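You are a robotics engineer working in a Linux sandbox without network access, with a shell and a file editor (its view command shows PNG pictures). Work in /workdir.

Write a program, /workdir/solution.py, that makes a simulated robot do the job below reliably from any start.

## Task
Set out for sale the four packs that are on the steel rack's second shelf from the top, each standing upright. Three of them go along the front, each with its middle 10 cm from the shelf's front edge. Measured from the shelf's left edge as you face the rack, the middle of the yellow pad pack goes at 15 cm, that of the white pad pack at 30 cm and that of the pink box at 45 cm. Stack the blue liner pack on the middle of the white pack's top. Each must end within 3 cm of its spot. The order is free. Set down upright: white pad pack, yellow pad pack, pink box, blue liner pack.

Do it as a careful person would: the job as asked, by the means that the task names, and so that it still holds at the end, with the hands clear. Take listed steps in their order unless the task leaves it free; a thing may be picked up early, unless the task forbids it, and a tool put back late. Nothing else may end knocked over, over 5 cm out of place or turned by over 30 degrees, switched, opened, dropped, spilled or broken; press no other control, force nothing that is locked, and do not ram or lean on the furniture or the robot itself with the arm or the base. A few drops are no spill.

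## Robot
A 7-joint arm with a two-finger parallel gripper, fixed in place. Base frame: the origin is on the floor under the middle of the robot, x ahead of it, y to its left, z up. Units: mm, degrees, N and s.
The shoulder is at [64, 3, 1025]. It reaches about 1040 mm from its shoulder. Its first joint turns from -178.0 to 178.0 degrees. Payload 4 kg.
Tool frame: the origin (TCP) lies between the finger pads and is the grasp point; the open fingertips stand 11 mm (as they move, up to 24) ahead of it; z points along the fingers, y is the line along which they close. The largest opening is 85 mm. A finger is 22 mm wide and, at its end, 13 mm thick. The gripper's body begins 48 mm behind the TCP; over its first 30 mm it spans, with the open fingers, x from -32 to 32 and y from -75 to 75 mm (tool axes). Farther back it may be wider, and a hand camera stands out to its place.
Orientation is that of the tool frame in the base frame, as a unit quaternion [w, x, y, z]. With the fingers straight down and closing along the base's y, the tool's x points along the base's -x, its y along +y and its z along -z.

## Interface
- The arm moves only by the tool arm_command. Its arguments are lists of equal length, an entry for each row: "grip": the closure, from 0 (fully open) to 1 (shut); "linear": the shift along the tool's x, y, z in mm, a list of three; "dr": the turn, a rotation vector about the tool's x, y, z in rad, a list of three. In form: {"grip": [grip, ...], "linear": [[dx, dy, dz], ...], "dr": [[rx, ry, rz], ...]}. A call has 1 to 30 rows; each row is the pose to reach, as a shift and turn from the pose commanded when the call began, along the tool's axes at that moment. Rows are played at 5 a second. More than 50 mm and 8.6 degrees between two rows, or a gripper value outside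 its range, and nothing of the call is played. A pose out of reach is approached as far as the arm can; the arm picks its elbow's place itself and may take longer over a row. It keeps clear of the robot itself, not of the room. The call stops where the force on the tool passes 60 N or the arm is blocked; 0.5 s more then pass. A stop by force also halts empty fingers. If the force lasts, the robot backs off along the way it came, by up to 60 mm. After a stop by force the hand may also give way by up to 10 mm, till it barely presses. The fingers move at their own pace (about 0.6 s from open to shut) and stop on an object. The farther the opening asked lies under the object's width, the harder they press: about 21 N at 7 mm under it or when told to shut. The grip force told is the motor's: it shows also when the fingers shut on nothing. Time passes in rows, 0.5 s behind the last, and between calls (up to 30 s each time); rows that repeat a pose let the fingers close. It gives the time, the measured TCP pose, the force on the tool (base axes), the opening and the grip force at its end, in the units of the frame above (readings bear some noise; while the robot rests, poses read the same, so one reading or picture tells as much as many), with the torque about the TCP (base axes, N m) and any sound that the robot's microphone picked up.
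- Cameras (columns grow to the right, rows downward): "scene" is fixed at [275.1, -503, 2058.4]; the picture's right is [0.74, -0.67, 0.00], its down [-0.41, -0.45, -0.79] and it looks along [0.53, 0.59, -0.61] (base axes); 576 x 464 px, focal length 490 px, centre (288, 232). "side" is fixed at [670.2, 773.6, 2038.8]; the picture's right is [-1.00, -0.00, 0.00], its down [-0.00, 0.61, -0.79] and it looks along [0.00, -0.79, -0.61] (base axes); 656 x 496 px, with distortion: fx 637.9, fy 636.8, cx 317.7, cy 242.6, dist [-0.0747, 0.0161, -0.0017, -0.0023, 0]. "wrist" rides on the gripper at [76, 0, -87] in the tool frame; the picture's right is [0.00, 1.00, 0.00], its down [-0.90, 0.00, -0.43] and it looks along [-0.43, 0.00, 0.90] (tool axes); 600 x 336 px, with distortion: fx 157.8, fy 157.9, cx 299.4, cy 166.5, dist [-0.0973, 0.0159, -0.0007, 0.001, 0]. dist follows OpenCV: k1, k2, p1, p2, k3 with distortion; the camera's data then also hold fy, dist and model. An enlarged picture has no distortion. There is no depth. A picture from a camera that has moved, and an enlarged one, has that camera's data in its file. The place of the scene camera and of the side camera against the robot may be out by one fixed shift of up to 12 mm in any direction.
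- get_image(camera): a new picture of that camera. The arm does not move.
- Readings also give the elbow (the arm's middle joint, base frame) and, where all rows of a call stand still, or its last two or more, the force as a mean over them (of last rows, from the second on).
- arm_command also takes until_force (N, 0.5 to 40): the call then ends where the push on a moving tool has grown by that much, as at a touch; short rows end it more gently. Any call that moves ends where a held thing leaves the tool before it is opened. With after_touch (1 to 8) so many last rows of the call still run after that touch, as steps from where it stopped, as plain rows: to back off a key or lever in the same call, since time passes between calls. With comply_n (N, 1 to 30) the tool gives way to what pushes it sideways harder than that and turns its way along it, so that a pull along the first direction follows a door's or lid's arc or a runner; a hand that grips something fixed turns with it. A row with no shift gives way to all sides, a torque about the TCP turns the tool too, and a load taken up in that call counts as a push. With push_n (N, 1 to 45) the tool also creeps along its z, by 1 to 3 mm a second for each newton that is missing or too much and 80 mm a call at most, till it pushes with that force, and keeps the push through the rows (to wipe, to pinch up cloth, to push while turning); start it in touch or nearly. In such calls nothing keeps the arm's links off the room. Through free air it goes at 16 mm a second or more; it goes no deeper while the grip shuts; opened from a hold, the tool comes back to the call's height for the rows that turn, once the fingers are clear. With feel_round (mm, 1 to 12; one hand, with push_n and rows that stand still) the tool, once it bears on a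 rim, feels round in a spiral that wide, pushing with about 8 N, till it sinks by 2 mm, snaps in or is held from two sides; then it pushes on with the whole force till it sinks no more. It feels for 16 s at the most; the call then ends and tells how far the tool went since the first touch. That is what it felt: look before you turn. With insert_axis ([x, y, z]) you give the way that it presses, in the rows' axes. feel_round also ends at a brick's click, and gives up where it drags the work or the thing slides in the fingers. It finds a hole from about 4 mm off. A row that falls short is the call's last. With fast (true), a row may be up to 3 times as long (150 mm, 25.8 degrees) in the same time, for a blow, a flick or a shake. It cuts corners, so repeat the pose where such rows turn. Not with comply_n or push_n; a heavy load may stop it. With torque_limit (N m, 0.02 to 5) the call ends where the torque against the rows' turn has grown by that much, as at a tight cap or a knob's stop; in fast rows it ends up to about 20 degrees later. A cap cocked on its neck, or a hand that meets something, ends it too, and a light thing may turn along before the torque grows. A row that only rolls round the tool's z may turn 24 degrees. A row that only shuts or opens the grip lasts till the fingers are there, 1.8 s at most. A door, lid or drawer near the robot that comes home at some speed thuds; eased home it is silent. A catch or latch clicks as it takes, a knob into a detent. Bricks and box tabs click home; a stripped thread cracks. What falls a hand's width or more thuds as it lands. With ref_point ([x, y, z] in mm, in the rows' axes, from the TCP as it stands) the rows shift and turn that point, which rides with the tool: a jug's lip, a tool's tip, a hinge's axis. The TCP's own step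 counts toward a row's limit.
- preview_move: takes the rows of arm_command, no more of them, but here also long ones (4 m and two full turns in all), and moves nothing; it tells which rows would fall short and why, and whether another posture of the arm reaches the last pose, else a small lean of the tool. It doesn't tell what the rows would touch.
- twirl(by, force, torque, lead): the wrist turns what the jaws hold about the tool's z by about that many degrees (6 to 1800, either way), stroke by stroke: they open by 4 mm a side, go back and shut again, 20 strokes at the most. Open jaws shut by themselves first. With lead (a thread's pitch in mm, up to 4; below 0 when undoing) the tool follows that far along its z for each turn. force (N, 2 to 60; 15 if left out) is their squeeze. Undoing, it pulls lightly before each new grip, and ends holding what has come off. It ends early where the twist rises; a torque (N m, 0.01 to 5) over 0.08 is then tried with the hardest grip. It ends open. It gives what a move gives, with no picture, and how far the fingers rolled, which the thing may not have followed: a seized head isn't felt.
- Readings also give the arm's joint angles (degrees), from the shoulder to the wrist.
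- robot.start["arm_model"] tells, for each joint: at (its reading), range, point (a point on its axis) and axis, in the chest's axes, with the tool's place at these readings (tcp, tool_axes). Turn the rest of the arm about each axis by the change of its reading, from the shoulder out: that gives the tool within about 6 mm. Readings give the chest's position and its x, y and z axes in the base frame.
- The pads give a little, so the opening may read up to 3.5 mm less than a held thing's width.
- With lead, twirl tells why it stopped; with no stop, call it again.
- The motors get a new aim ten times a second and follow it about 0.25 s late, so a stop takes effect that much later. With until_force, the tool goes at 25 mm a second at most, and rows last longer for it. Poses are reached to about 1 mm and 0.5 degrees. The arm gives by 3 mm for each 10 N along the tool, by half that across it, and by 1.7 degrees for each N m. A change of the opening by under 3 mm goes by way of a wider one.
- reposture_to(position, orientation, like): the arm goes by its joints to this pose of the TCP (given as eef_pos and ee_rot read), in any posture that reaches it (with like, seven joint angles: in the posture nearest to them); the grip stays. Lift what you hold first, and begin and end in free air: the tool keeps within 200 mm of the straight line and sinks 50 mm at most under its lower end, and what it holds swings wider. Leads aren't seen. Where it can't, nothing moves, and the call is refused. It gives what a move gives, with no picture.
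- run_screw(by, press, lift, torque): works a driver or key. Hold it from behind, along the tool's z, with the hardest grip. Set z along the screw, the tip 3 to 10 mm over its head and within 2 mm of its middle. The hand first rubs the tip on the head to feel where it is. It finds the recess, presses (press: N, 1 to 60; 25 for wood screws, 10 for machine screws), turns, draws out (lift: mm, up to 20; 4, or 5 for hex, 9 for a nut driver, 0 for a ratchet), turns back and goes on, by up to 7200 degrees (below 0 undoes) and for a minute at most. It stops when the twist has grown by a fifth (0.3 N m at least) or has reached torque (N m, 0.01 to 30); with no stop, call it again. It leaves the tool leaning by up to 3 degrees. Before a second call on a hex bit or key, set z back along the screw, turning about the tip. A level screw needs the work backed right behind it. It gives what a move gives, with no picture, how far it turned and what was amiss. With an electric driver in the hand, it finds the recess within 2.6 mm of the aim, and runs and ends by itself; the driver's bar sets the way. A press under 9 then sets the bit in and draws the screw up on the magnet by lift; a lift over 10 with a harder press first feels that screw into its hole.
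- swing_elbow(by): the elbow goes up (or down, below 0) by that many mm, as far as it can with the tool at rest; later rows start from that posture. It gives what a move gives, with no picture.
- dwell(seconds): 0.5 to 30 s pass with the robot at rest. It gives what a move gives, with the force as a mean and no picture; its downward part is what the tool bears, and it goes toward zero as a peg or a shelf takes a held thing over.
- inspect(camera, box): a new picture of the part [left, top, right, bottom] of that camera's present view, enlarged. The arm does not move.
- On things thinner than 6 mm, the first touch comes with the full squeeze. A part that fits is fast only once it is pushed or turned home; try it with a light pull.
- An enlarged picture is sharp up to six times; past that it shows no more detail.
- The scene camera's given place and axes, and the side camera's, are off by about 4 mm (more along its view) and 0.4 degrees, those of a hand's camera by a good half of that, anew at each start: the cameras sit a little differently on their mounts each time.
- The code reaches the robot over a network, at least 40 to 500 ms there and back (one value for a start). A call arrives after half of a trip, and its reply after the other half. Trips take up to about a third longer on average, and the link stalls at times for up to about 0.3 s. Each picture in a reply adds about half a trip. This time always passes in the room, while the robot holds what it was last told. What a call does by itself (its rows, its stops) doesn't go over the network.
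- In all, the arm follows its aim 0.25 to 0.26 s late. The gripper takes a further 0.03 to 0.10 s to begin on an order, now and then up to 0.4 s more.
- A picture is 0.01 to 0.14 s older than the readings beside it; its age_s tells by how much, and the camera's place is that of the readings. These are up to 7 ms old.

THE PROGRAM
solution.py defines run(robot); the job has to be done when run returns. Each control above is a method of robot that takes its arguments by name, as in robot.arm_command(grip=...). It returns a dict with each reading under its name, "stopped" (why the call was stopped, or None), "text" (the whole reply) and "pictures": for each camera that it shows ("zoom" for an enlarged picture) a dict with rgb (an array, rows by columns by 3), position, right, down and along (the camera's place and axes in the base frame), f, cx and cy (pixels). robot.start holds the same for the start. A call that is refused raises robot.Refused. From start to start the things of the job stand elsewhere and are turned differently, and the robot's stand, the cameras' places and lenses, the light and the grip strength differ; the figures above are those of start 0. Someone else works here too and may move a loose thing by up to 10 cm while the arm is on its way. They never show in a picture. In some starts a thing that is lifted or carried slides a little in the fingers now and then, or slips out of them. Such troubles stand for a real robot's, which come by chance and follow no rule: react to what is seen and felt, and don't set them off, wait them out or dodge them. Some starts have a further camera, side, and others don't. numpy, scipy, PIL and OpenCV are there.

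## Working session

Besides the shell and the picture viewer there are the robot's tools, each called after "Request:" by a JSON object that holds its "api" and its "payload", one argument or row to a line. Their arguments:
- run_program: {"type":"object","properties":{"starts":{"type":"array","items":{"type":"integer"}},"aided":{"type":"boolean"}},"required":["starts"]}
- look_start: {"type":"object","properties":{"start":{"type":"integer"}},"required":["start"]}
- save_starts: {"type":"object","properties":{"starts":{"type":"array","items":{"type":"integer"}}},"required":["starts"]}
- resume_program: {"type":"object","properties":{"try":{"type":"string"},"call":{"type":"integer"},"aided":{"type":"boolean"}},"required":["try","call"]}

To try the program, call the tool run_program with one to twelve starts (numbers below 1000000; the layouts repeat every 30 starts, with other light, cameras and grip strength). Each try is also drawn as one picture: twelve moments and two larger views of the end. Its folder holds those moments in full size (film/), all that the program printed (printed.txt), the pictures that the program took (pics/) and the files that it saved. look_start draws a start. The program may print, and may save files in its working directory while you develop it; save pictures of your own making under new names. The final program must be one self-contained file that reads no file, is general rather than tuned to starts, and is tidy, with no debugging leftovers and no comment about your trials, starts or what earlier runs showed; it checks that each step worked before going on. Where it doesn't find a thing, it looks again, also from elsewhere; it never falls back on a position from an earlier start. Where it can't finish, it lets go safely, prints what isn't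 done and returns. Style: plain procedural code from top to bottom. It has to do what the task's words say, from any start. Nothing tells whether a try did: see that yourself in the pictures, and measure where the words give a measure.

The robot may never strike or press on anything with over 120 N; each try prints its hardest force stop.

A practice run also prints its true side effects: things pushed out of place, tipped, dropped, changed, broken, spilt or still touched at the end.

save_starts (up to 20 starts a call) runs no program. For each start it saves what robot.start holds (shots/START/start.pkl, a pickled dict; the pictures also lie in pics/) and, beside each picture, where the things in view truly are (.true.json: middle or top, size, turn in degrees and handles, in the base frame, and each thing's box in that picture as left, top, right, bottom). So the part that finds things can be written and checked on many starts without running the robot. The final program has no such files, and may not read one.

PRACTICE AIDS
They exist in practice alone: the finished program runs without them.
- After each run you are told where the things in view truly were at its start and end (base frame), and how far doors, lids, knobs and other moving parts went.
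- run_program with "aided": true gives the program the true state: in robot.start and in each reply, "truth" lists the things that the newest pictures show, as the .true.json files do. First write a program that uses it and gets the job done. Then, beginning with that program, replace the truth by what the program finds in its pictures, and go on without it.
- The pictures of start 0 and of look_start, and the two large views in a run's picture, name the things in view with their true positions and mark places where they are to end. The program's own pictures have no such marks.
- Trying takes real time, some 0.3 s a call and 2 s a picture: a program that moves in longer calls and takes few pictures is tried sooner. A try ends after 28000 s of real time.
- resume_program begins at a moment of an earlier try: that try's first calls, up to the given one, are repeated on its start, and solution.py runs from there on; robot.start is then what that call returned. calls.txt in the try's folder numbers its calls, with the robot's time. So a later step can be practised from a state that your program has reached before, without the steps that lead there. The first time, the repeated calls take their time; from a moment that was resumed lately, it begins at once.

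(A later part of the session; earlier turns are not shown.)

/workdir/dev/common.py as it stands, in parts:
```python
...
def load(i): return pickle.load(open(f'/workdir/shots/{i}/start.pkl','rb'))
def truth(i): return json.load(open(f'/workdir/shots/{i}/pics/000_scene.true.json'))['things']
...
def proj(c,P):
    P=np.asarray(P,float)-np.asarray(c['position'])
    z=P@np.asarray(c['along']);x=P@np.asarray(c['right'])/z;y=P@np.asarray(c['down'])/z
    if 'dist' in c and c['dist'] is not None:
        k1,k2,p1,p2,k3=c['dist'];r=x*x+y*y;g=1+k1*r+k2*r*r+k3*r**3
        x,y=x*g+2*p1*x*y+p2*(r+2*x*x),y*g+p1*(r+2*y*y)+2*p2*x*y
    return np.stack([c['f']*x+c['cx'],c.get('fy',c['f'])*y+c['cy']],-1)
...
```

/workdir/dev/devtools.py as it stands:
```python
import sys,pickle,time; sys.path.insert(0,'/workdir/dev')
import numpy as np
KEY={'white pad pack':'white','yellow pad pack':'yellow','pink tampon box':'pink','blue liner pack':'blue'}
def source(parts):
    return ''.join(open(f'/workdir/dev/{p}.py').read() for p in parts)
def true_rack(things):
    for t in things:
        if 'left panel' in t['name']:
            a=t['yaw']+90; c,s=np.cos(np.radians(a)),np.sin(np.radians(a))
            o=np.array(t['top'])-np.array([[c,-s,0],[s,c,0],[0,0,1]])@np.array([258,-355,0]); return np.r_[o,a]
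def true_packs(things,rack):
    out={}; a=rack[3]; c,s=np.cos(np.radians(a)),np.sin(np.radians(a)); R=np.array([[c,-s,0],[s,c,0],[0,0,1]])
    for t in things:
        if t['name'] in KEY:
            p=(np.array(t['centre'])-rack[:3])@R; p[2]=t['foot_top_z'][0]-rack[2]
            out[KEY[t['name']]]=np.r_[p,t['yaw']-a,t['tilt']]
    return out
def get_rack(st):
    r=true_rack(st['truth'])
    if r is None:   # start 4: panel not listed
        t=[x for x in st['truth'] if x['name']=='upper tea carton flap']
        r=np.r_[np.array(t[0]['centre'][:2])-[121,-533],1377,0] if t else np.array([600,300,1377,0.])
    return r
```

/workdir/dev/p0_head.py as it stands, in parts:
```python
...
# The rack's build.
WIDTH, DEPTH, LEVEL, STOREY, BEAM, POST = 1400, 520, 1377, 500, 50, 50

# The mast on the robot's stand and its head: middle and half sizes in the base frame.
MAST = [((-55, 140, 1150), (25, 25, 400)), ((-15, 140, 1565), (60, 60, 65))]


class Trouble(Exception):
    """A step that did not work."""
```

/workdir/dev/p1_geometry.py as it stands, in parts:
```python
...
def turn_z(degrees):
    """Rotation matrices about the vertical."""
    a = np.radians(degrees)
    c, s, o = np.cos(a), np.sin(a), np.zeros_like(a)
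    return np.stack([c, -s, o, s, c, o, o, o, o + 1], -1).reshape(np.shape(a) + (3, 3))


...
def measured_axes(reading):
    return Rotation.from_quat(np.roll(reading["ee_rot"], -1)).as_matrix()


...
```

View /workdir/pics/mont.png

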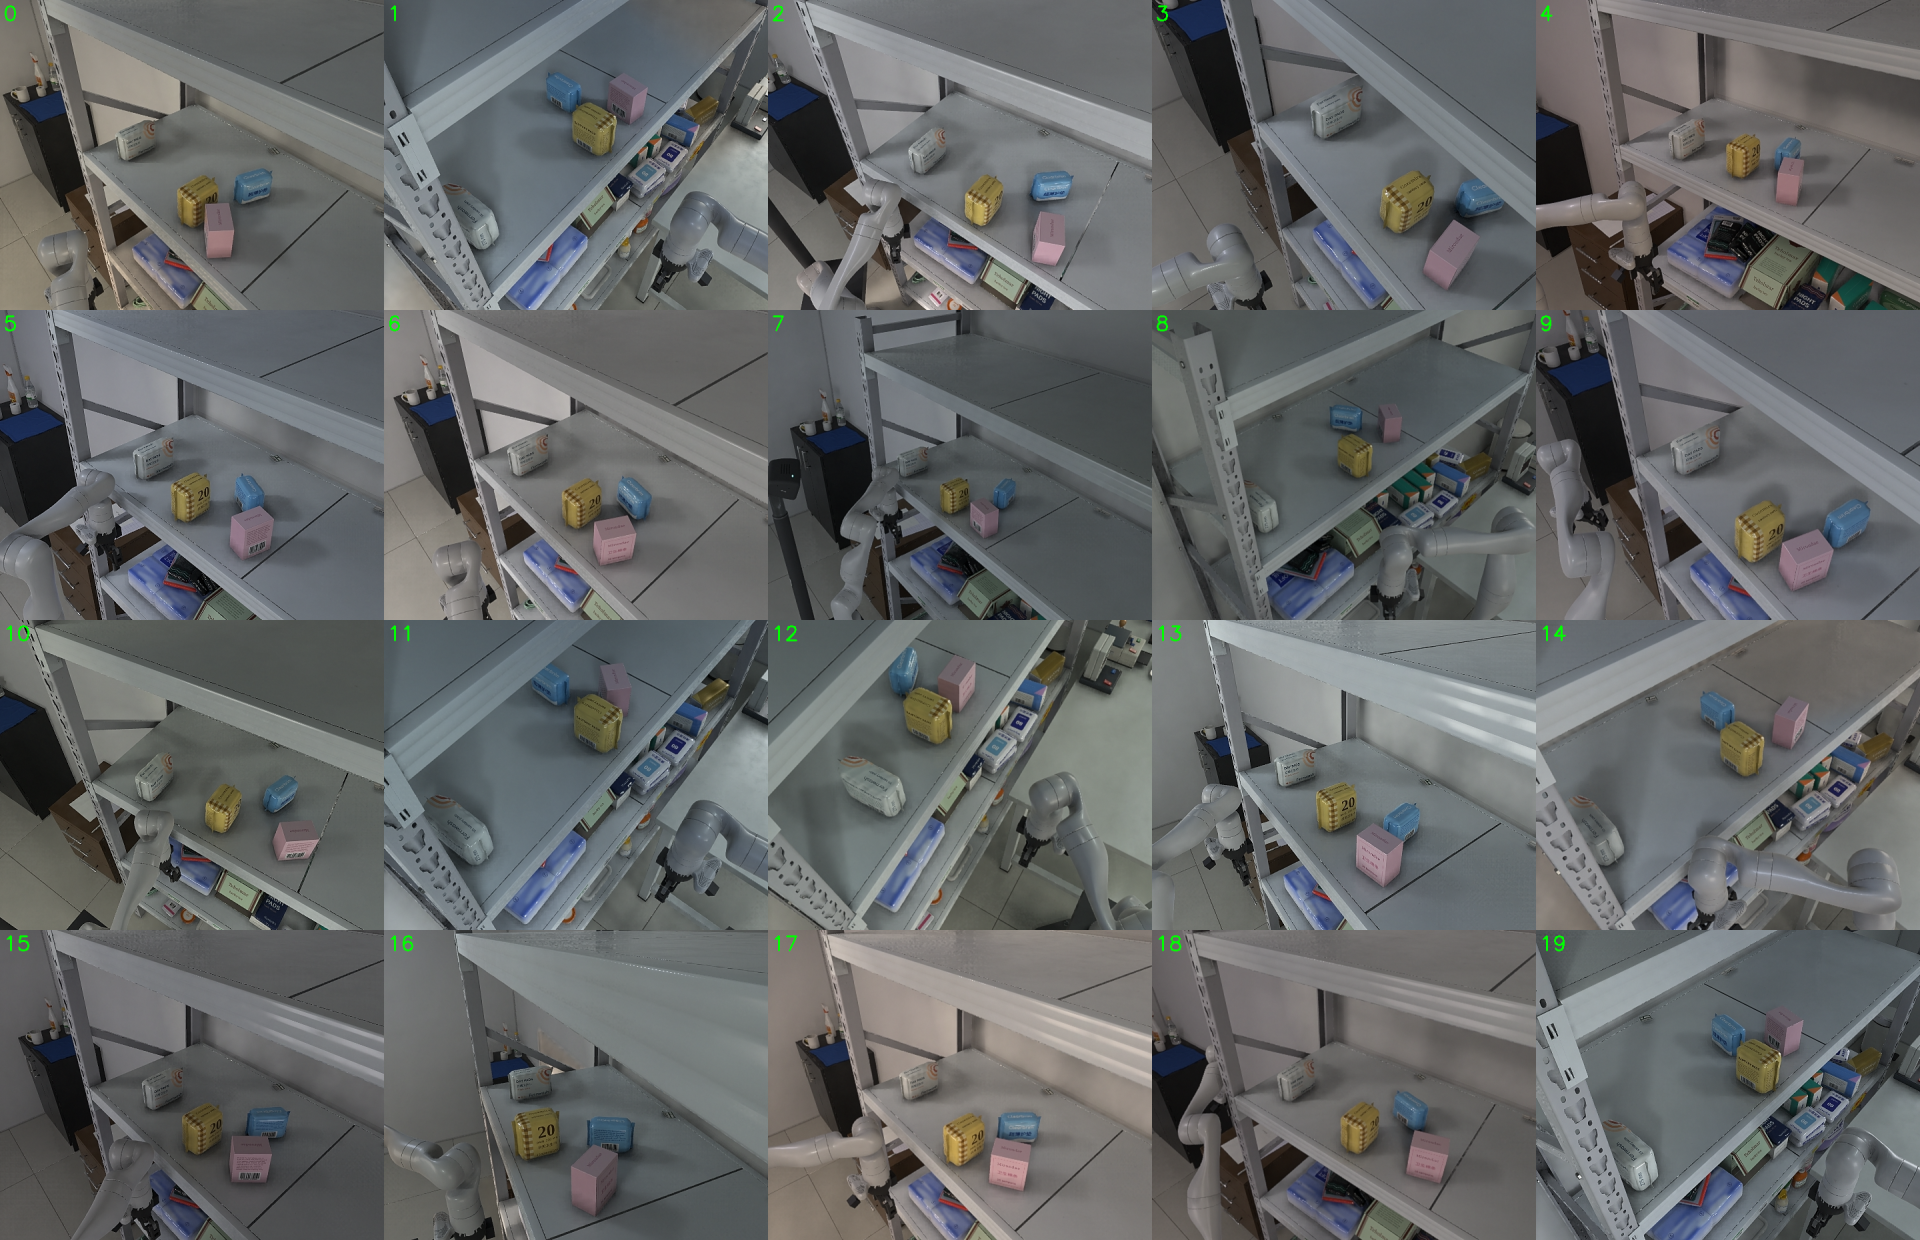

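```bash
cd /workdir; cat > dev/p2a_rack.py <<'E'


# ---------------------------------------------------------------- seeing the rack

def project(picture, points):
    """Pixels of base-frame points in an undistorted picture; far outside for points behind it."""
    axes = np.array([picture["right"], picture["down"], picture["along"]])
    local = (points - np.array(picture["position"])) @ axes.T
    pixels = local[..., :2] / np.maximum(local[..., 2:], 1e-3) * picture["f"]
    return np.where(local[..., 2:] > 20, pixels + [picture["cx"], picture["cy"]], -1e4)


def sample(image, pixels):
    """The image's values at the pixels, and zero outside it."""
    flat = np.clip(pixels, -1e4, 1e4).astype(np.float32).reshape(-1, pixels.shape[-2], 2)
    values = cv2.remap(image, flat, None, cv2.INTER_LINEAR, borderValue=0)
    return values.reshape(pixels.shape[:-1] + image.shape[2:])


def log_colour(picture):
    return np.log(picture["rgb"].astype(np.float32) + 12)


def edge_field(picture, blur):
    """How strongly and which way edges run at each pixel, as a vector of twice their angle."""
    grey = cv2.GaussianBlur(log_colour(picture).mean(2), (0, 0), 0.8)
    gx, gy = (cv2.Sobel(grey, cv2.CV_32F, dx, 1 - dx, scale=1 / 8) for dx in (1, 0))
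    field = np.dstack([gy * gy - gx * gx, -2 * gx * gy]) / (gx * gx + gy * gy + 1e-4)[..., None] ** 0.75
    return cv2.GaussianBlur(field, (0, 0), blur)


def line_points(lines, step):
    """Points along lines, each with a second one a little farther along."""
    ends = [np.linspace(a, b, int(np.linalg.norm(np.subtract(b, a)) / step) + 2) for a, b in lines]
    return np.concatenate([[e[:-1], e[:-1] + 0.1 * (e[1:] - e[:-1])] for e in ends], 1)


def edge_score(views, points, racks):
    """For poses of the rack, how well its lines fall on edges in the views."""
    racks = np.atleast_2d(racks)
    placed = points[:, None] @ turn_z(racks[:, 3]).swapaxes(1, 2) + racks[:, None, :3]
    total = 0
    for picture, field in views:
        here, onward = project(picture, placed)
        angle = 2 * np.arctan2(*(onward - here).T[::-1]).T
        values = sample(field, here)
        total = total + (values[..., 0] * np.cos(angle) + values[..., 1] * np.sin(angle)).sum(1)
    return total


def racks_at(yaw, ahead, left):
    """Rack poses whose front left corner lies ahead and to the left along the rack's own axes."""
    yaw, ahead, left = (v.ravel() for v in np.meshgrid(yaw, ahead, left, indexing="ij"))
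    corner = (turn_z(yaw) @ np.c_[ahead, left, LEVEL + 0 * yaw][..., None])[..., 0]
    return np.c_[corner, yaw]


def find_rack(picture):
    """The rack's pose from a fixed camera: first its beams, then its post and the shelf's seam."""
    views = [(picture, edge_field(picture, 1.5))]
    yaws, aheads = np.arange(-75, 75.1, 1), np.arange(200, 850, 5)
    beams = line_points([((0, -1000, z), (0, 800, z)) for z in BEAM_EDGES], 30)
    scores = np.array([edge_score(views, beams, racks_at(yaw, aheads, 0)) for yaw in yaws])
    peaks = np.argwhere(scores == cv2.dilate(scores, np.ones((5, 5))))
    peaks = peaks[np.argsort(-scores[tuple(peaks.T)])[:12]]
    lines, best = line_points(RACK_LINES, 15), []
    for i, j in peaks:
        racks = racks_at(yaws[i], aheads[j], np.arange(-400, 1000, 4))
        rack = racks[np.argmax(edge_score(views, lines, racks))]
        best.append(climb(lambda racks: edge_score(views, lines, racks), rack, [4, 4, 0, 0.4]))
    return max(best, key=lambda found: found[1])


def climb(score, start, steps, rounds=5):
    """The nearest peak of a score that takes many candidates at once, and its height."""
    moves = np.unique(np.array(list(product((-1, 0, 1), repeat=len(start)))) * steps, axis=0)
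    here, height = np.array(start, float), score(np.array([start], float))[0]
    for _ in range(rounds):
        for _ in range(12):
            scores = score(here + moves)
            if scores.max() <= height + 1e-9:
                break
            here, height = here + moves[np.argmax(scores)], scores.max()
        moves = moves / 2
    return here, height
E
python3 - <<'E'
import re
p='/workdir/dev/p0_head.py'
t=open(p).read()
t=t.replace('''POST = 1400, 520, 1377, 500, 50, 50
''','''POST = 1400, 520, 1377, 500, 50, 50
BEAM_EDGES = (-BEAM, 0, STOREY - BEAM, STOREY)
RACK_LINES = ([((0, -WIDTH, z), (0, 0, z)) for z in BEAM_EDGES]
              + [((20, -697, z), (500, -697, z)) for z in (0, 0, STOREY)]  # the seam between the panels
              + [((x, y, -300), (x, y, STOREY)) for x, y in ((0, 0), (0, 46), (POST, 0))]
              + [((POST, 0, 0), (500, 0, 0)), ((500, -WIDTH, 0), (500, 0, 0))])
''')
open(p,'w').write(t)
E
cat > dev/t_rack.py <<'E'
import sys; sys.path.insert(0,'/workdir/dev')
from devtools import *
from common import load,truth
exec(source(['p0_head','p1_geometry','p2a_rack']))
np.set_printoptions(precision=1,suppress=True,linewidth=170)
for i in range(20):
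    st=load(i); tr=true_rack(truth(i))
    if tr is None: tr=get_rack(dict(truth=truth(i)))
    t=time.time(); r,h=find_rack(st['pictures']['scene'])
    d=r-tr; d[:3]=d[:3]@turn_z(tr[3])
    print(i,tr,d,round(h,1),round(time.time()-t,1))
E
python3 dev/t_rack.py
```

```text
0 [ 600.  400. 1377.    0.] [-4.8  8.2  0.   0.4] 100.9 3.8
1 [ 600.  400. 1377.    0.] [-2.8 -2.   0.  -0.2] 74.6 3.4
2 [ 283.5  212.6 1377.    45. ] [365.9 801.8   0.  -26.6] 99.1 3.2
3 [ 600.  300. 1377.    0.] [148.7 490.7   0.  -19. ] 97.3 2.8
4 [ 600.  300. 1377.    0.] [-6.  -8.8  0.   0.3] 104.8 2.6
5 [ 400.  350. 1377.    0.] [-4.  -0.5  0.  -0.1] 111.3 2.8
6 [ 600.  400. 1377.    0.] [ 9.5 -2.8  0.  -0.2] 114.7 2.8
7 [ 400.  300. 1377.    0.] [-10.  -15.5   0.    0.1] 98.4 2.5
8 [ 707.6   -0.5 1377.   -45. ] [ 0.7  8.   0.  -0. ] 94.9 2.5
9 [ 565.6  -71.5 1377.   -45. ] [151.  462.3   0.  -20.2] 116.5 2.8
10 [ 400.  200. 1377.    0.] [ 5.4  4.4  0.  -0.1] 78.6 2.5
11 [ 600.  400. 1377.    0.] [-5.5  3.5  0.   0.1] 65.8 2.5
12 [ 600.  400. 1377.    0.] [ 0.2 -2.2  0.   0.2] 56.4 2.3
13 [ 500.  500. 1377.    0.] [-5.5  6.2  0.   0.4] 111.4 2.6
14 [ 450.  450. 1377.    0.] [5.8 1.  0.  0.4] 60.1 2.6
15 [ 450.  450. 1377.    0.] [ 3.8 -7.5  0.   0.2] 112.8 2.4
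16 [ 500.  200. 1377.    0.] [ -3.5 -10.8   0.    0.1] 104.4 2.4
17 [ 600.  200. 1377.    0.] [147.5 514.6   0.  -17.5] 109.5 2.5
18 [ 400.  200. 1377.    0.] [-13.   14.2   0.    0.7] 94.2 2.4
19 [ 600.  400. 1377.    0.] [-3.  -3.   0.   0.5] 80.4 2.5
```

```bash
cd /workdir; cat > dev/t_rack2.py <<'E'
import sys; sys.path.insert(0,'/workdir/dev')
from devtools import *
from common import load,truth
exec(source(['p0_head','p1_geometry','p2a_rack']))
np.set_printoptions(precision=1,suppress=True,linewidth=170)
ims=[]
for i in (2,3,9,17):
    st=load(i); tr=true_rack(truth(i)); pic=st['pictures']['scene']
    r,h=find_rack(pic)
    views=[(pic,edge_field(pic,1.5))]; lines=line_points(RACK_LINES,15)
    r2,h2=climb(lambda racks: edge_score(views, lines, racks), tr, [4,4,0,.4])
    print(i,h,h2,r2-tr)
    im=np.ascontiguousarray(pic['rgb'][...,::-1])
    for rr,col in ((r,(0,0,255)),(r2,(0,255,0))):
        for u in project(pic,lines[0]@turn_z(rr[3]).T+rr[:3]):
            if abs(u).max()<2000: cv2.circle(im,tuple(int(x) for x in u.round()),1,col,-1)
    ims.append(im)
cv2.imwrite('pics/mont.png',np.vstack([np.hstack(ims[:2]),np.hstack(ims[2:])]))
E
python3 dev/t_rack2.py
```

```text
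2 99.14513973773188 81.60705590088564 [-9.5 -9.   0.   0.1]
3 97.25612942804536 69.9387640501224 [-4.   1.2  0.  -0.2]
9 116.52781352004013 76.28289707248092 [-8.8 -2.8  0.   0.4]
17 109.49274329964854 98.50228979933487 [ -4.2 -12.8   0.   -0.1]
```

View /workdir/pics/mont.png

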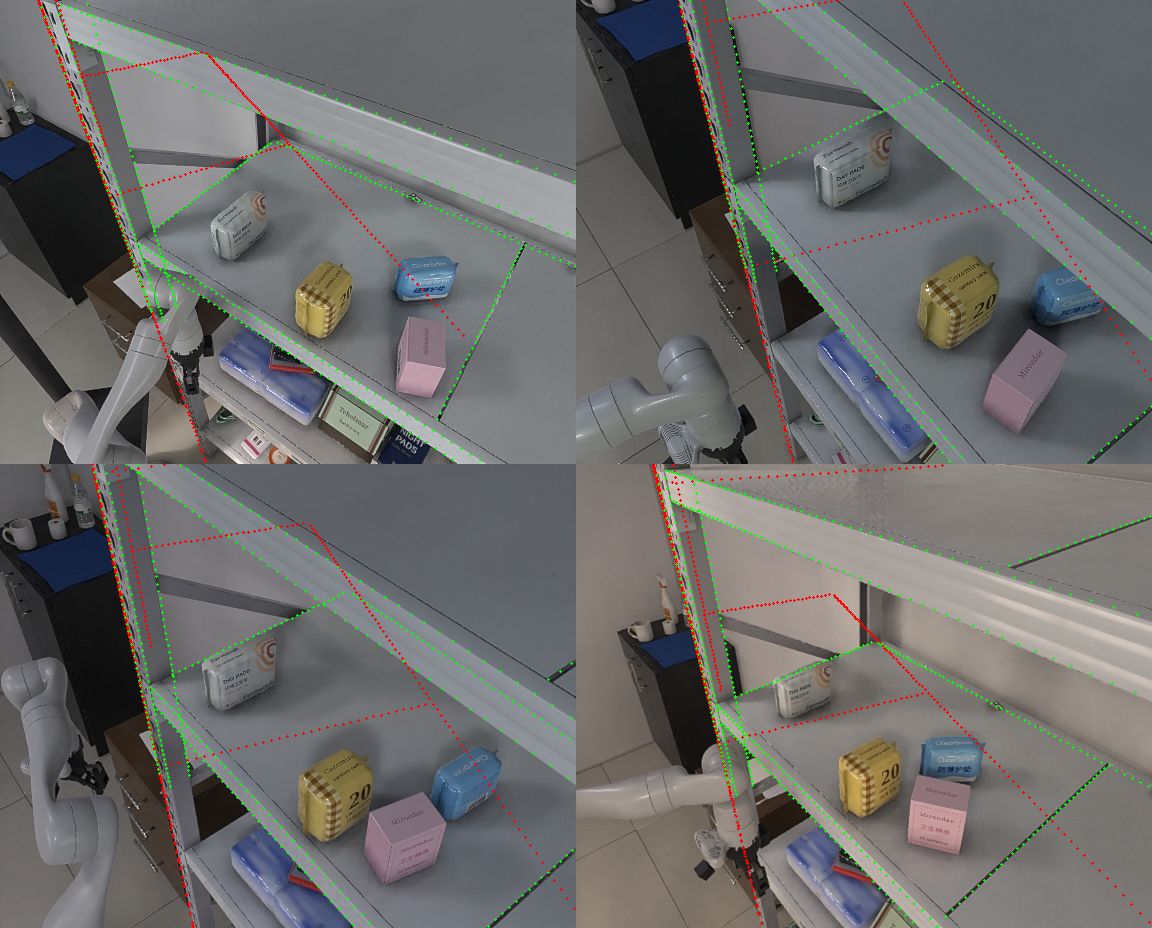

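```bash
cd /workdir; python3 - <<'E'
p='/workdir/dev/p2a_rack.py'
t=open(p).read()
t=t.replace('''        angle = 2 * np.arctan2(*(onward - here).T[::-1]).T
        values = sample(field, here)
        total = total + (values[..., 0] * np.cos(angle) + values[..., 1] * np.sin(angle)).sum(1)
    return total''','''        du, dv = np.moveaxis(onward - here, -1, 0)
        along, across = np.moveaxis(sample(field, here), -1, 0)
        length = np.hypot(du, dv) + 1e-6
        fit = (along * (du * du - dv * dv) + across * 2 * du * dv) / length ** 2
        depth = np.sum((racks[:, :3] - picture["position"]) * turn_z(racks[:, 3])[:, :, 0], 1)
        total = total + (fit * np.sqrt(np.minimum(length, 2))).sum(1) * np.clip(depth / 70, 0, 1)
    return total''')
t=t.replace("+ 1e-4)[..., None] ** 0.75","+ 1e-4)[..., None]")
t=t.replace("    return max(best, key=lambda found: found[1])","    global BEST; BEST=best\n    return max(best, key=lambda found: found[1])")
open(p,'w').write(t)
E
cat > dev/t_rack.py <<'E'
import sys; sys.path.insert(0,'/workdir/dev')
from devtools import *
from common import load,truth
exec(source(['p0_head','p1_geometry','p2a_rack']))
np.set_printoptions(precision=1,suppress=True,linewidth=170)
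for i in range(20):
    st=load(i); tr=true_rack(truth(i))
    if tr is None: tr=get_rack(dict(truth=truth(i)))
    t=time.time(); r,h=find_rack(st['pictures']['scene'])
    d=r-tr; d[:3]=d[:3]@turn_z(tr[3])
    o=[b for b in BEST if np.abs(b[0]-r)[:2].max()>25]
    o=max(o,key=lambda b:b[1])
    print(i,d,round(h,1),'second',round(o[1],1),o[0]-r,round(time.time()-t,1))
E
python3 dev/t_rack.py
```

```text
0 [-3.2  9.5  0.   0.2] 239.6 second 160.2 [ 34.6 104.    0.   -1. ] 2.6
1 [-2.5 -1.5  0.  -0.2] 205.3 second 99.3 [-62.8 -23.3   0.    4. ] 2.2
2 [-12.6   1.5   0.   -0. ] 224.2 second 140.9 [-37.5 127.8   0.   -5.9] 2.3
3 [-4.   1.   0.  -0.2] 191.7 second 147.8 [18.2 49.8  0.   0. ] 2.6
4 [-5.8 -8.2  0.   0.3] 281.5 second 166.9 [36.6 -0.5  0.   0.3] 2.7
5 [-3.8  0.2  0.  -0.1] 255.5 second 139.0 [ 81.9 169.2   0.   -4.7] 2.2
6 [ 9.8 -2.7  0.  -0.2] 268.1 second 144.8 [-67.1  -3.1   0.    0.3] 2.4
7 [ -9.8 -16.    0.    0. ] 228.6 second 145.5 [73.1 15.2  0.  -4. ] 2.3
8 [0.7 8.  0.  0. ] 252.2 second 155.6 [ 64.7 -41.6   0.   -3.3] 2.4
9 [-3.7 -7.8  0.   0.4] 226.4 second 158.7 [57.5 26.2  0.  -0.4] 2.4
10 [ 4.5  3.   0.  -0. ] 195.3 second 115.5 [60.5 99.8  0.  -0.1] 2.3
11 [-5.8  4.8  0.   0.2] 188.8 second 106.2 [-153.1   -5.8    0.     0.9] 2.2
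12 [ 0.2 -2.5  0.   0.2] 164.4 second 99.6 [-93.1   9.7   0.   -1.7] 2.6
13 [-4.   8.8  0.  -0.1] 241.7 second 118.4 [10.1 35.5  0.   7.9] 2.4
14 [-5.3  1.9  0.   1.1] 163.8 second 153.3 [32.3 -2.1  0.  -0.6] 2.5
15 [ 3.5 -8.   0.   0.2] 254.5 second 134.3 [-11.  -40.2   0.   10.1] 2.6
16 [ -3.5 -11.5   0.    0.1] 230.2 second 94.0 [ 68.5 547.2   0.   26.7] 2.4
17 [ -3.8 -12.5   0.   -0.2] 244.2 second 132.8 [132.8 368.6   0.   -6.9] 2.6
18 [-12.2  15.5   0.    0.7] 269.7 second 125.3 [177.3 320.9   0.  -10.9] 3.5
19 [-2.9 -2.9  0.   0.5] 192.9 second 106.8 [  3.7  45.2   0.  -14.2] 2.7
```

```bash
cd /workdir; cat > dev/t_w.py <<'E'
import sys; sys.path.insert(0,'/workdir/dev')
from devtools import *
exec(source(['p0_head','p1_geometry','p2a_rack']))
ims=[]
for i in (0,12):
    D=pickle.load(open(f'runs/007_start{i}/log.pkl','rb')); rack=D['rack']
    row=[]
    for L in D['log']:
        pic=L['pic']; im=np.ascontiguousarray(pic['rgb'][...,::-1])
        for u in project(pic,line_points(RACK_LINES,15)[0]@turn_z(rack[3]).T+rack[:3]):
            if abs(u).max()<2000: cv2.circle(im,tuple(int(x) for x in u.round()),0,(0,255,0),-1)
        row.append(cv2.resize(im,(600,332)))
    ims+= [np.hstack([row[0],row[2],row[4]]),np.hstack([row[1],row[3],row[7]])]
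cv2.imwrite('pics/mont.png',np.vstack(ims))
E
python3 dev/t_w.py
```

```text
(no output)
```

View /workdir/pics/mont.png

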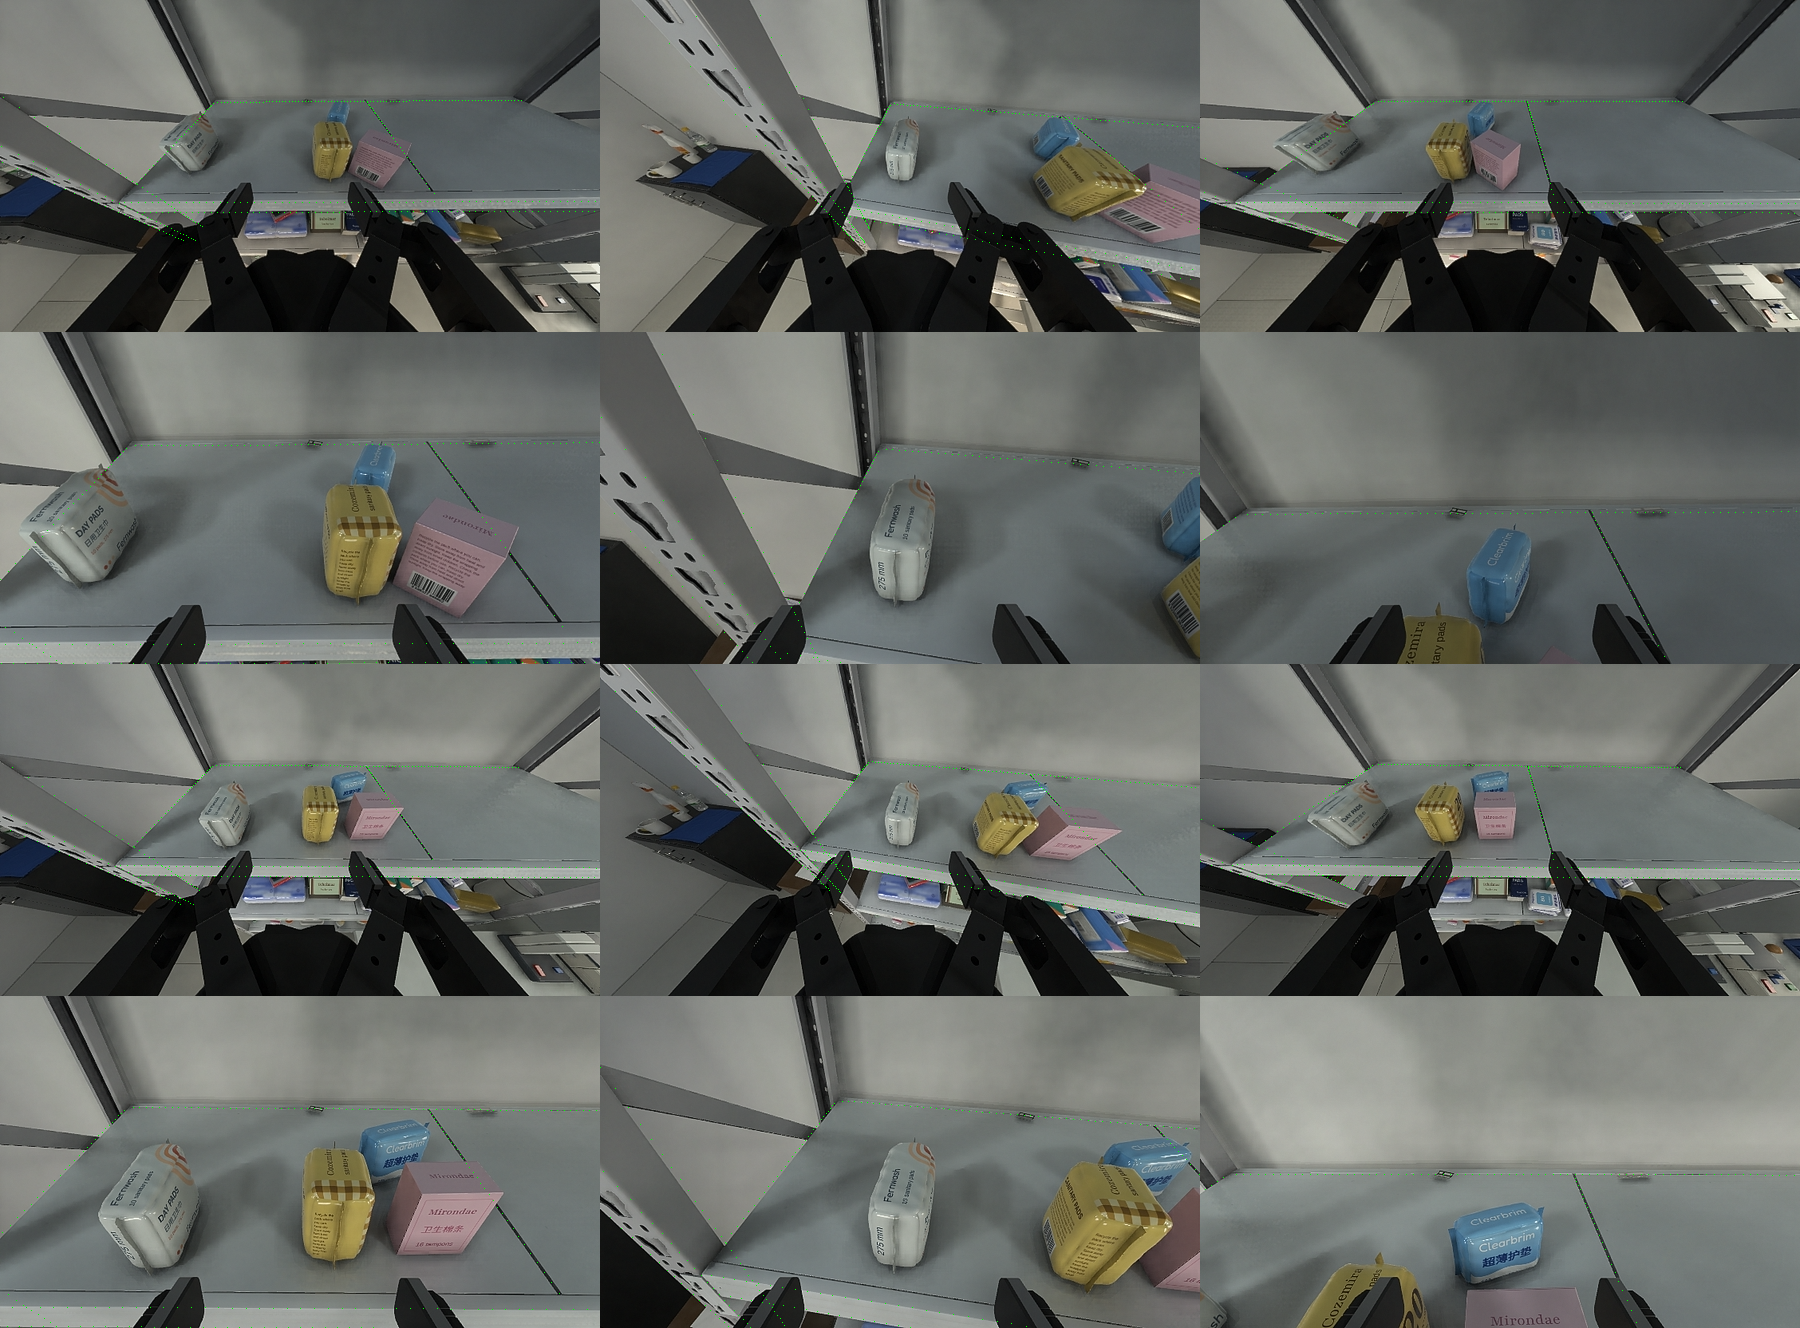

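```bash
cd /workdir; cat > dev/t_f.py <<'E'
import sys; sys.path.insert(0,'/workdir/dev')
from devtools import *
exec(source(['p0_head','p1_geometry','p2a_rack']))
ims=[]
for i in (0,12,5,9):
    D=pickle.load(open(f'runs/007_start{i}/log.pkl','rb')); rack=D['rack']
    L=D['log'][7]; pic=L['pic']; R=measured_axes(L['reading']); P=np.array(L['reading']['eef_pos'])
    print((np.array(pic['position'])-P)@R, L['reading']['grip_width'], np.array(pic['along'])@R)
    im=(255*(pic['rgb'][...,::-1]/255.)**0.6).astype(np.uint8)[255:332,130:470]
    im=cv2.resize(im,None,fx=5,fy=5,interpolation=cv2.INTER_CUBIC)
    for sg in (-1,1):
        ls=[((-11,42.6*sg,-26),(-11,42.6*sg,11)),((-11,42.6*sg,11),(11,42.6*sg,11)),((11,42.6*sg,11),(11,50*sg,11)),((11,50*sg,11),(11,50*sg,-26))]
        for u in project(pic,line_points(ls,1)[0]@R.T+P):
            u=(u-[130,255]+.5)*5-.5
            cv2.circle(im,tuple(int(x) for x in u.round()),1,(0,255,0),-1)
    ims.append(im)
cv2.imwrite('pics/mont.png',np.vstack(ims))
E
python3 dev/t_f.py
```

```text
[ 75.97244578   0.20906578 -87.98297434] 85.3 [-4.27853529e-01  1.65487958e-04  9.03912446e-01]
[ 75.88674874  -0.45258992 -86.9940603 ] 85.3 [-0.43115967  0.00096659  0.90229225]
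[ 75.90187332   0.70146761 -87.31851791] 85.1 [-0.42906938 -0.00297652  0.90330705]
[ 75.87413142   0.09516773 -86.8472632 ] 85.3 [-4.30128346e-01  3.82745272e-04  9.02669801e-01]
```

View /workdir/pics/mont.png

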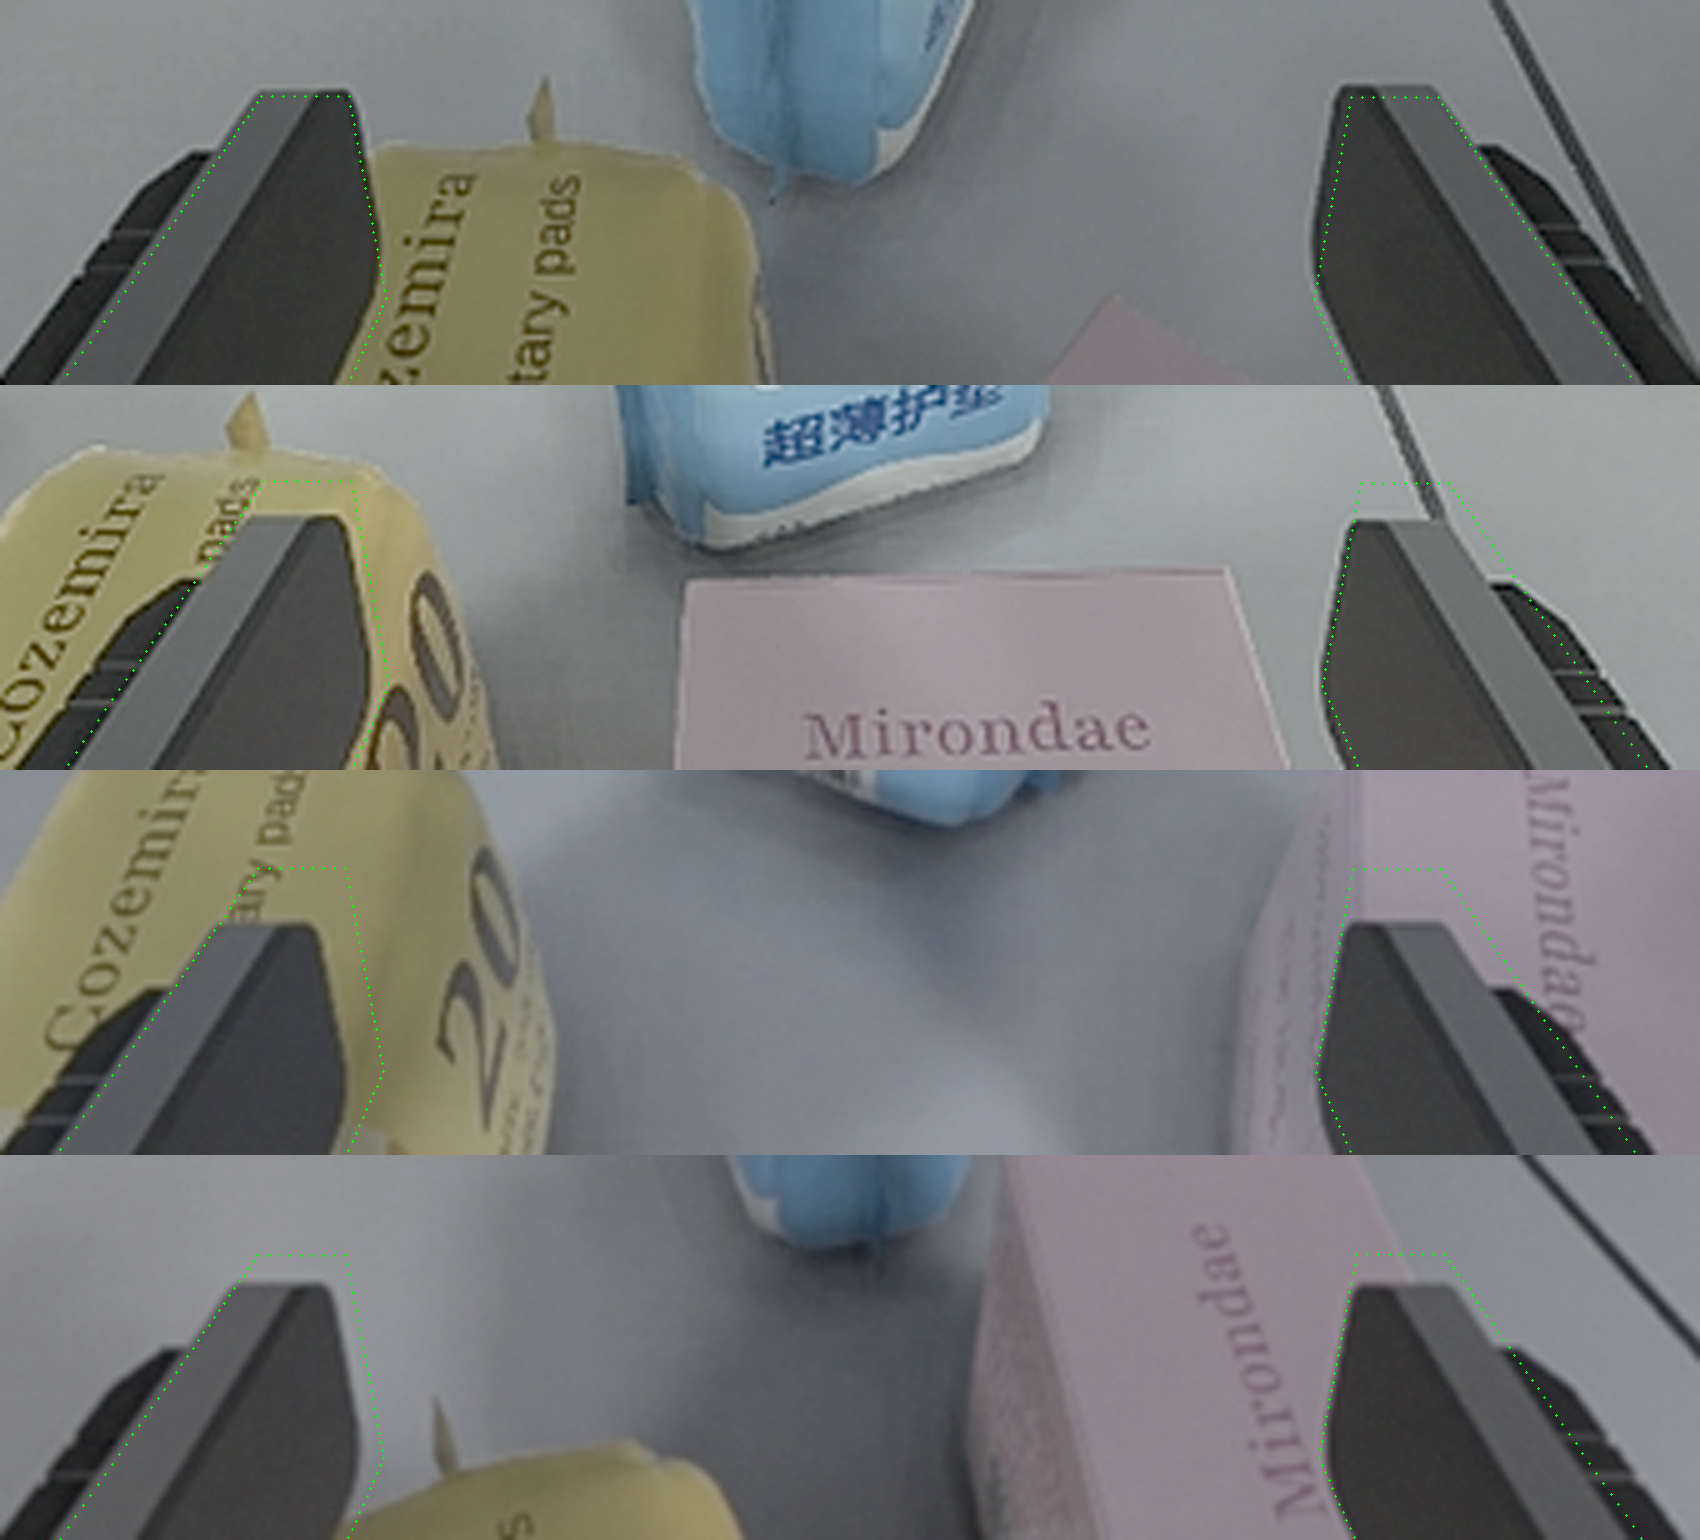

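```bash
cd /workdir; cat >> dev/p2a_rack.py <<'E'


def mount_error(start, pictures):
    """How far the hand's camera sits from its given place, in its own axes, from the open pads."""
    wrist, best = start["pictures"]["wrist"], None
    outline = np.array([(-11, 42.6, -15), (-11, 42.6, 7), (-7, 42.6, 11), (11, 42.6, 11), (11, 50, 11), (11, 50, 3)])
    right = line_points(zip(outline, outline[1:]), 1)
    points = np.concatenate([right, right[::-1] * [1, -1, 1]], 1) @ measured_axes(start).T + start["eef_pos"]
    points = (points - wrist["position"]) @ camera_axes(wrist).T
    greys = [cv2.GaussianBlur(log_colour(picture).mean(2), (0, 0), 0.7) for picture in pictures]

    def contrast(shifts):
        total = 0
        for picture, grey in zip(pictures, greys):
            seen = (points[:, None] - shifts[:, None]) @ camera_axes(picture) + picture["position"]
            here, onward = project(picture, seen)
            out = (onward - here)[..., ::-1] * [1, -1]
            out /= np.linalg.norm(out, axis=-1, keepdims=True)
            total = total + np.tanh(3 * (sample(grey, here + out) - sample(grey, here - out))).sum(1)
        return total

    shifts = np.array(list(product(np.arange(-9, 9.1, 1), np.arange(-9, 9.1, 1), range(-12, 13, 2))))
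    return climb(contrast, shifts[np.argmax(contrast(shifts))], [0.5, 0.5, 1], 3)[0]
E
python3 - <<'E'
p='/workdir/dev/p2a_rack.py'
t=open(p).read()
t=t.replace('''def project(picture, points):''','''def camera_axes(picture):
    return np.array([picture["right"], picture["down"], picture["along"]])


def project(picture, points):''')
t=t.replace('''    axes = np.array([picture["right"], picture["down"], picture["along"]])
    local = (points - np.array(picture["position"])) @ axes.T''','''    local = (points - np.array(picture["position"])) @ camera_axes(picture).T''')
t=t.replace('wrist, best = start["pictures"]["wrist"], None','wrist = start["pictures"]["wrist"]')
open(p,'w').write(t)
E
cat > dev/t_cal.py <<'E'
import sys; sys.path.insert(0,'/workdir/dev')
from devtools import *
from common import load
exec(source(['p0_head','p1_geometry','p2a_rack']))
np.set_printoptions(precision=1,suppress=True,linewidth=170)
out={}
for i in (0,2,3,5,7,8,9,10,12,14,16,18):
    D=pickle.load(open(f'runs/007_start{i}/log.pkl','rb')); st=load(i)
    pics=[L['pic'] for L in D['log'][1::2]]
    t=time.time(); e=mount_error(st,pics); t=time.time()-t
    print(i,e,[mount_error(st,[p])-e for p in pics],round(t,1)); out[i]=e
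print(np.mean(list(out.values()),0),np.std(list(out.values()),0))
pickle.dump(out,open('dev/mount.pkl','wb'))
E
python3 dev/t_cal.py
```

```text
0 [ 0.6  0.9 -1.2] [array([0. , 0.1, 0. ]), array([ 0. ,  0. , -0.2]), array([0. , 0.2, 0. ]), array([0., 0., 0.])] 1.9
2 [-2.5 -3.8  2.2] [array([ 0. ,  0. , -0.2]), array([0., 0., 0.]), array([-0.1, -0.4, -0.2]), array([0., 0., 0.])] 0.8
3 [-1.1 -2.2 -1. ] [array([ 0. , -0.1,  0.2]), array([ 0. ,  0. , -0.2]), array([0., 0., 0.]), array([0., 0., 0.])] 1.2
5 [ 1.9 -4.2  3.2] [array([0., 0., 0.]), array([0., 0., 0.]), array([0., 0., 0.]), array([-0.1,  0. ,  0. ])] 1.1
7 [-0.9 -2.8 -0.2] [array([0., 0., 0.]), array([0. , 0.1, 0. ]), array([0. , 2.2, 0.2]), array([0., 0., 0.])] 0.9
8 [ 2.  -1.5  2. ] [array([0.1, 0. , 0. ]), array([0., 0., 0.]), array([0.1, 0. , 0. ]), array([0., 0., 0.])] 0.8
9 [ 1.1 -2.6  2.8] [array([0., 0., 0.]), array([0., 0., 0.]), array([-0.1,  0.1,  0. ]), array([0., 0., 0.])] 1.0
10 [-0.9  0.   0.5] [array([0. , 0.1, 0. ]), array([ 0.1,  0. , -0.2]), array([-0.2, -0.2, -0.8]), array([-0.1,  0. ,  0. ])] 0.9
12 [ 0.6 -3.   0.2] [array([0., 0., 0.]), array([0. , 0.1, 0.2]), array([-0.1,  0. ,  0. ]), array([ 0.1,  2. , -0.2])] 1.0
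14 [ 0.5 -3.   1.8] [array([-2.4, -1.2, -6.5]), array([0., 0., 0.]), array([-0.1,  0. ,  0. ]), array([-0.1,  0. , -0.2])] 1.2
16 [3.1 0.  1.5] [array([-0.1,  0. ,  0.2]), array([0., 0., 0.]), array([-0.1,  0. ,  0.2]), array([0., 0., 0.])] 0.8
18 [0.9 0.4 2.2] [array([0., 0., 0.]), array([0., 0., 0.]), array([-0.1,  0. , -0.2]), array([ 0.1,  0. , -0.2])] 0.9
[ 0.4 -1.8  1.2] [1.5 1.7 1.4]
```

```bash
cd /workdir; cat >> dev/p2a_rack.py <<'E'


def refine_rack(rack, pictures):
    """The rack's pose made exact from the hand camera's pictures."""
    lines = line_points(RACK_LINES + [((20, -WIDTH, 0), (20, 0, 0))], 10)
    views = [(picture, edge_field(picture, 1.5)) for picture in pictures]
    for shifts, direction in ((np.arange(-45, 46, 2), 0), (np.arange(-45, 46, 2), 1)) * 2:
        racks = rack + shifts[:, None] * np.r_[turn_z(rack[3])[:, direction], 0]
        rack = racks[np.argmax(edge_score(views, lines, racks))]
    return climb(lambda racks: edge_score(views, lines, racks), rack, [2, 2, 0, 0.25])
E
cat > dev/t_ref.py <<'E'
import sys; sys.path.insert(0,'/workdir/dev')
from devtools import *
from common import load
exec(source(['p0_head','p1_geometry','p2a_rack']))
np.set_printoptions(precision=1,suppress=True,linewidth=170)
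M=pickle.load(open('dev/mount.pkl','rb'))
for bias in ([0,0,0],[0,-1.8,1.2]):
  E=[]
  for i in M:
    D=pickle.load(open(f'runs/007_start{i}/log.pkl','rb')); st=load(i); tr=D['rack']
    pics=[dict(L['pic'],position=L['pic']['position']+(M[i]-bias)@camera_axes(L['pic'])) for L in D['log']]
    r0=find_rack(st['pictures']['scene'])[0]
    t=time.time(); r,h=refine_rack(r0,pics[0:1]); r2,h2=refine_rack(r0,pics[:4]); t=time.time()-t
    lines = line_points(RACK_LINES + [((20, -WIDTH, 0), (20, 0, 0))], 10)
    views = [(picture, edge_field(picture, 1.5)) for picture in pics[:6]]
    r3,h3=climb(lambda racks: edge_score(views, lines, racks), r2, [2, 2, 2, 0.25])
    ds=[]
    for x in (r,r2,r3):
        d=x-tr; d[:3]=d[:3]@turn_z(tr[3]); ds.append(d)
    E.append(ds); print(i,*ds,round(h),round(h2),round(t,1))
  print(np.mean(E,0),np.std(E,0))
E
python3 dev/t_ref.py
```

```text
0 [-0.2  1.9  0.   0.5] [0.3 0.1 0.  0.4] [-0.3 -0.9  2.   0.3] 209 609 0.6
2 [ 2.4 -0.2  0.  -0. ] [ 1.2 -0.9  0.   0.1] [ 0.8 -2.   2.2  0. ] 193 590 0.6
3 [ 2.5 -1.4  0.  -0.1] [ 1.3 -1.5  0.   0.1] [ 1.1  1.5  7.9 -0.2] 209 582 0.8
5 [1.7 1.7 0.  0.1] [1.8 0.3 0.  0.2] [ 1.6 -0.4  1.5  0.1] 238 573 0.8
7 [2.5 3.1 0.  0.3] [1.2 0.6 0.  0.4] [0.8 0.6 4.  0.2] 216 644 0.7
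8 [-1.7  2.   0.   0.5] [-0.6  0.9  0.   0.4] [-1.3  0.1  2.6  0.3] 219 619 1.0
9 [2.2 0.2 0.  0.2] [2.8 2.7 0.  0.1] [1.9 2.5 5.4 0. ] 183 574 0.8
10 [2.5 1.5 0.  0.1] [2.9 0.8 0.  0.1] [ 1.7 -1.6  2.6  0.1] 231 780 0.8
12 [ 3.3  0.3  0.  -0. ] [ 2.2 -1.   0.   0.1] [ 2.  -2.2  1.8 -0. ] 225 686 0.6
14 [ 0.3 -3.7  0.   0.5] [ 1.3 -2.4  0.   0.4] [ 1.3 -2.2  3.4  0.2] 188 387 0.8
16 [ 5.2  2.5  0.  -0.2] [ 3.7  1.   0.  -0. ] [ 3.   1.3  4.  -0.1] 205 589 0.8
18 [2.4 2.4 0.  0.2] [1.8 0.4 0.  0.2] [ 1.3 -0.5  2.8  0.1] 200 555 0.7
[[ 1.9  0.9  0.   0.2]
 [ 1.7  0.1  0.   0.2]
 [ 1.2 -0.3  3.3  0.1]] [[1.7 1.9 0.  0.2]
 [1.1 1.3 0.  0.2]
 [1.1 1.5 1.7 0.2]]
0 [-2.6  1.5  0.   0.5] [-1.7  0.5  0.   0.4] [-2.6 -0.7  1.8  0.4] 210 610 0.9
2 [-0.1 -0.2  0.  -0. ] [-0.9 -0.9  0.   0.1] [-1.3 -2.   1.9  0. ] 194 592 0.6
3 [ 0.4 -1.1  0.  -0.1] [-0.4 -0.   0.  -0. ] [-1.1  1.5  7.5 -0.2] 209 586 0.6
5 [-0.4  1.6  0.   0.1] [-0.   0.2  0.   0.2] [-0.4 -0.4  1.1  0.1] 239 573 0.7
7 [0.5 3.5 0.  0.3] [-0.4  0.5  0.   0.4] [-1.   0.   3.1  0.2] 217 652 0.7
8 [-3.6  2.5  0.   0.5] [-2.7  0.5  0.   0.4] [-3.3 -0.3  2.   0.3] 220 619 0.6
9 [0.2 0.8 0.  0.2] [0.7 2.6 0.  0.1] [-0.1  0.9  1.8  0.1] 183 578 0.6
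10 [0.5 1.6 0.  0. ] [0.6 0.5 0.  0.1] [-0.  -0.7  1.8  0.1] 231 783 0.5
12 [ 0.9  0.5  0.  -0. ] [ 0.  -1.4  0.   0.1] [-0.2 -2.4  1.5 -0. ] 225 688 0.6
14 [-1.7 -4.6  0.   0.5] [-0.5 -3.6  0.   0.4] [-0.5 -3.5  2.   0.2] 188 387 0.7
16 [ 3.1  2.1  0.  -0.2] [ 1.6  0.8  0.  -0.1] [ 1.1  1.6  4.  -0.1] 206 593 0.6
18 [0.2 2.2 0.  0.1] [-0.2  0.4  0.   0.2] [-0.4 -0.5  1.6  0.2] 201 559 0.6
[[-0.2  0.9  0.   0.2]
 [-0.3  0.   0.   0.2]
 [-0.8 -0.5  2.5  0.1]] [[1.7 2.  0.  0.2]
 [1.1 1.4 0.  0.2]
 [1.1 1.5 1.7 0.2]]
```

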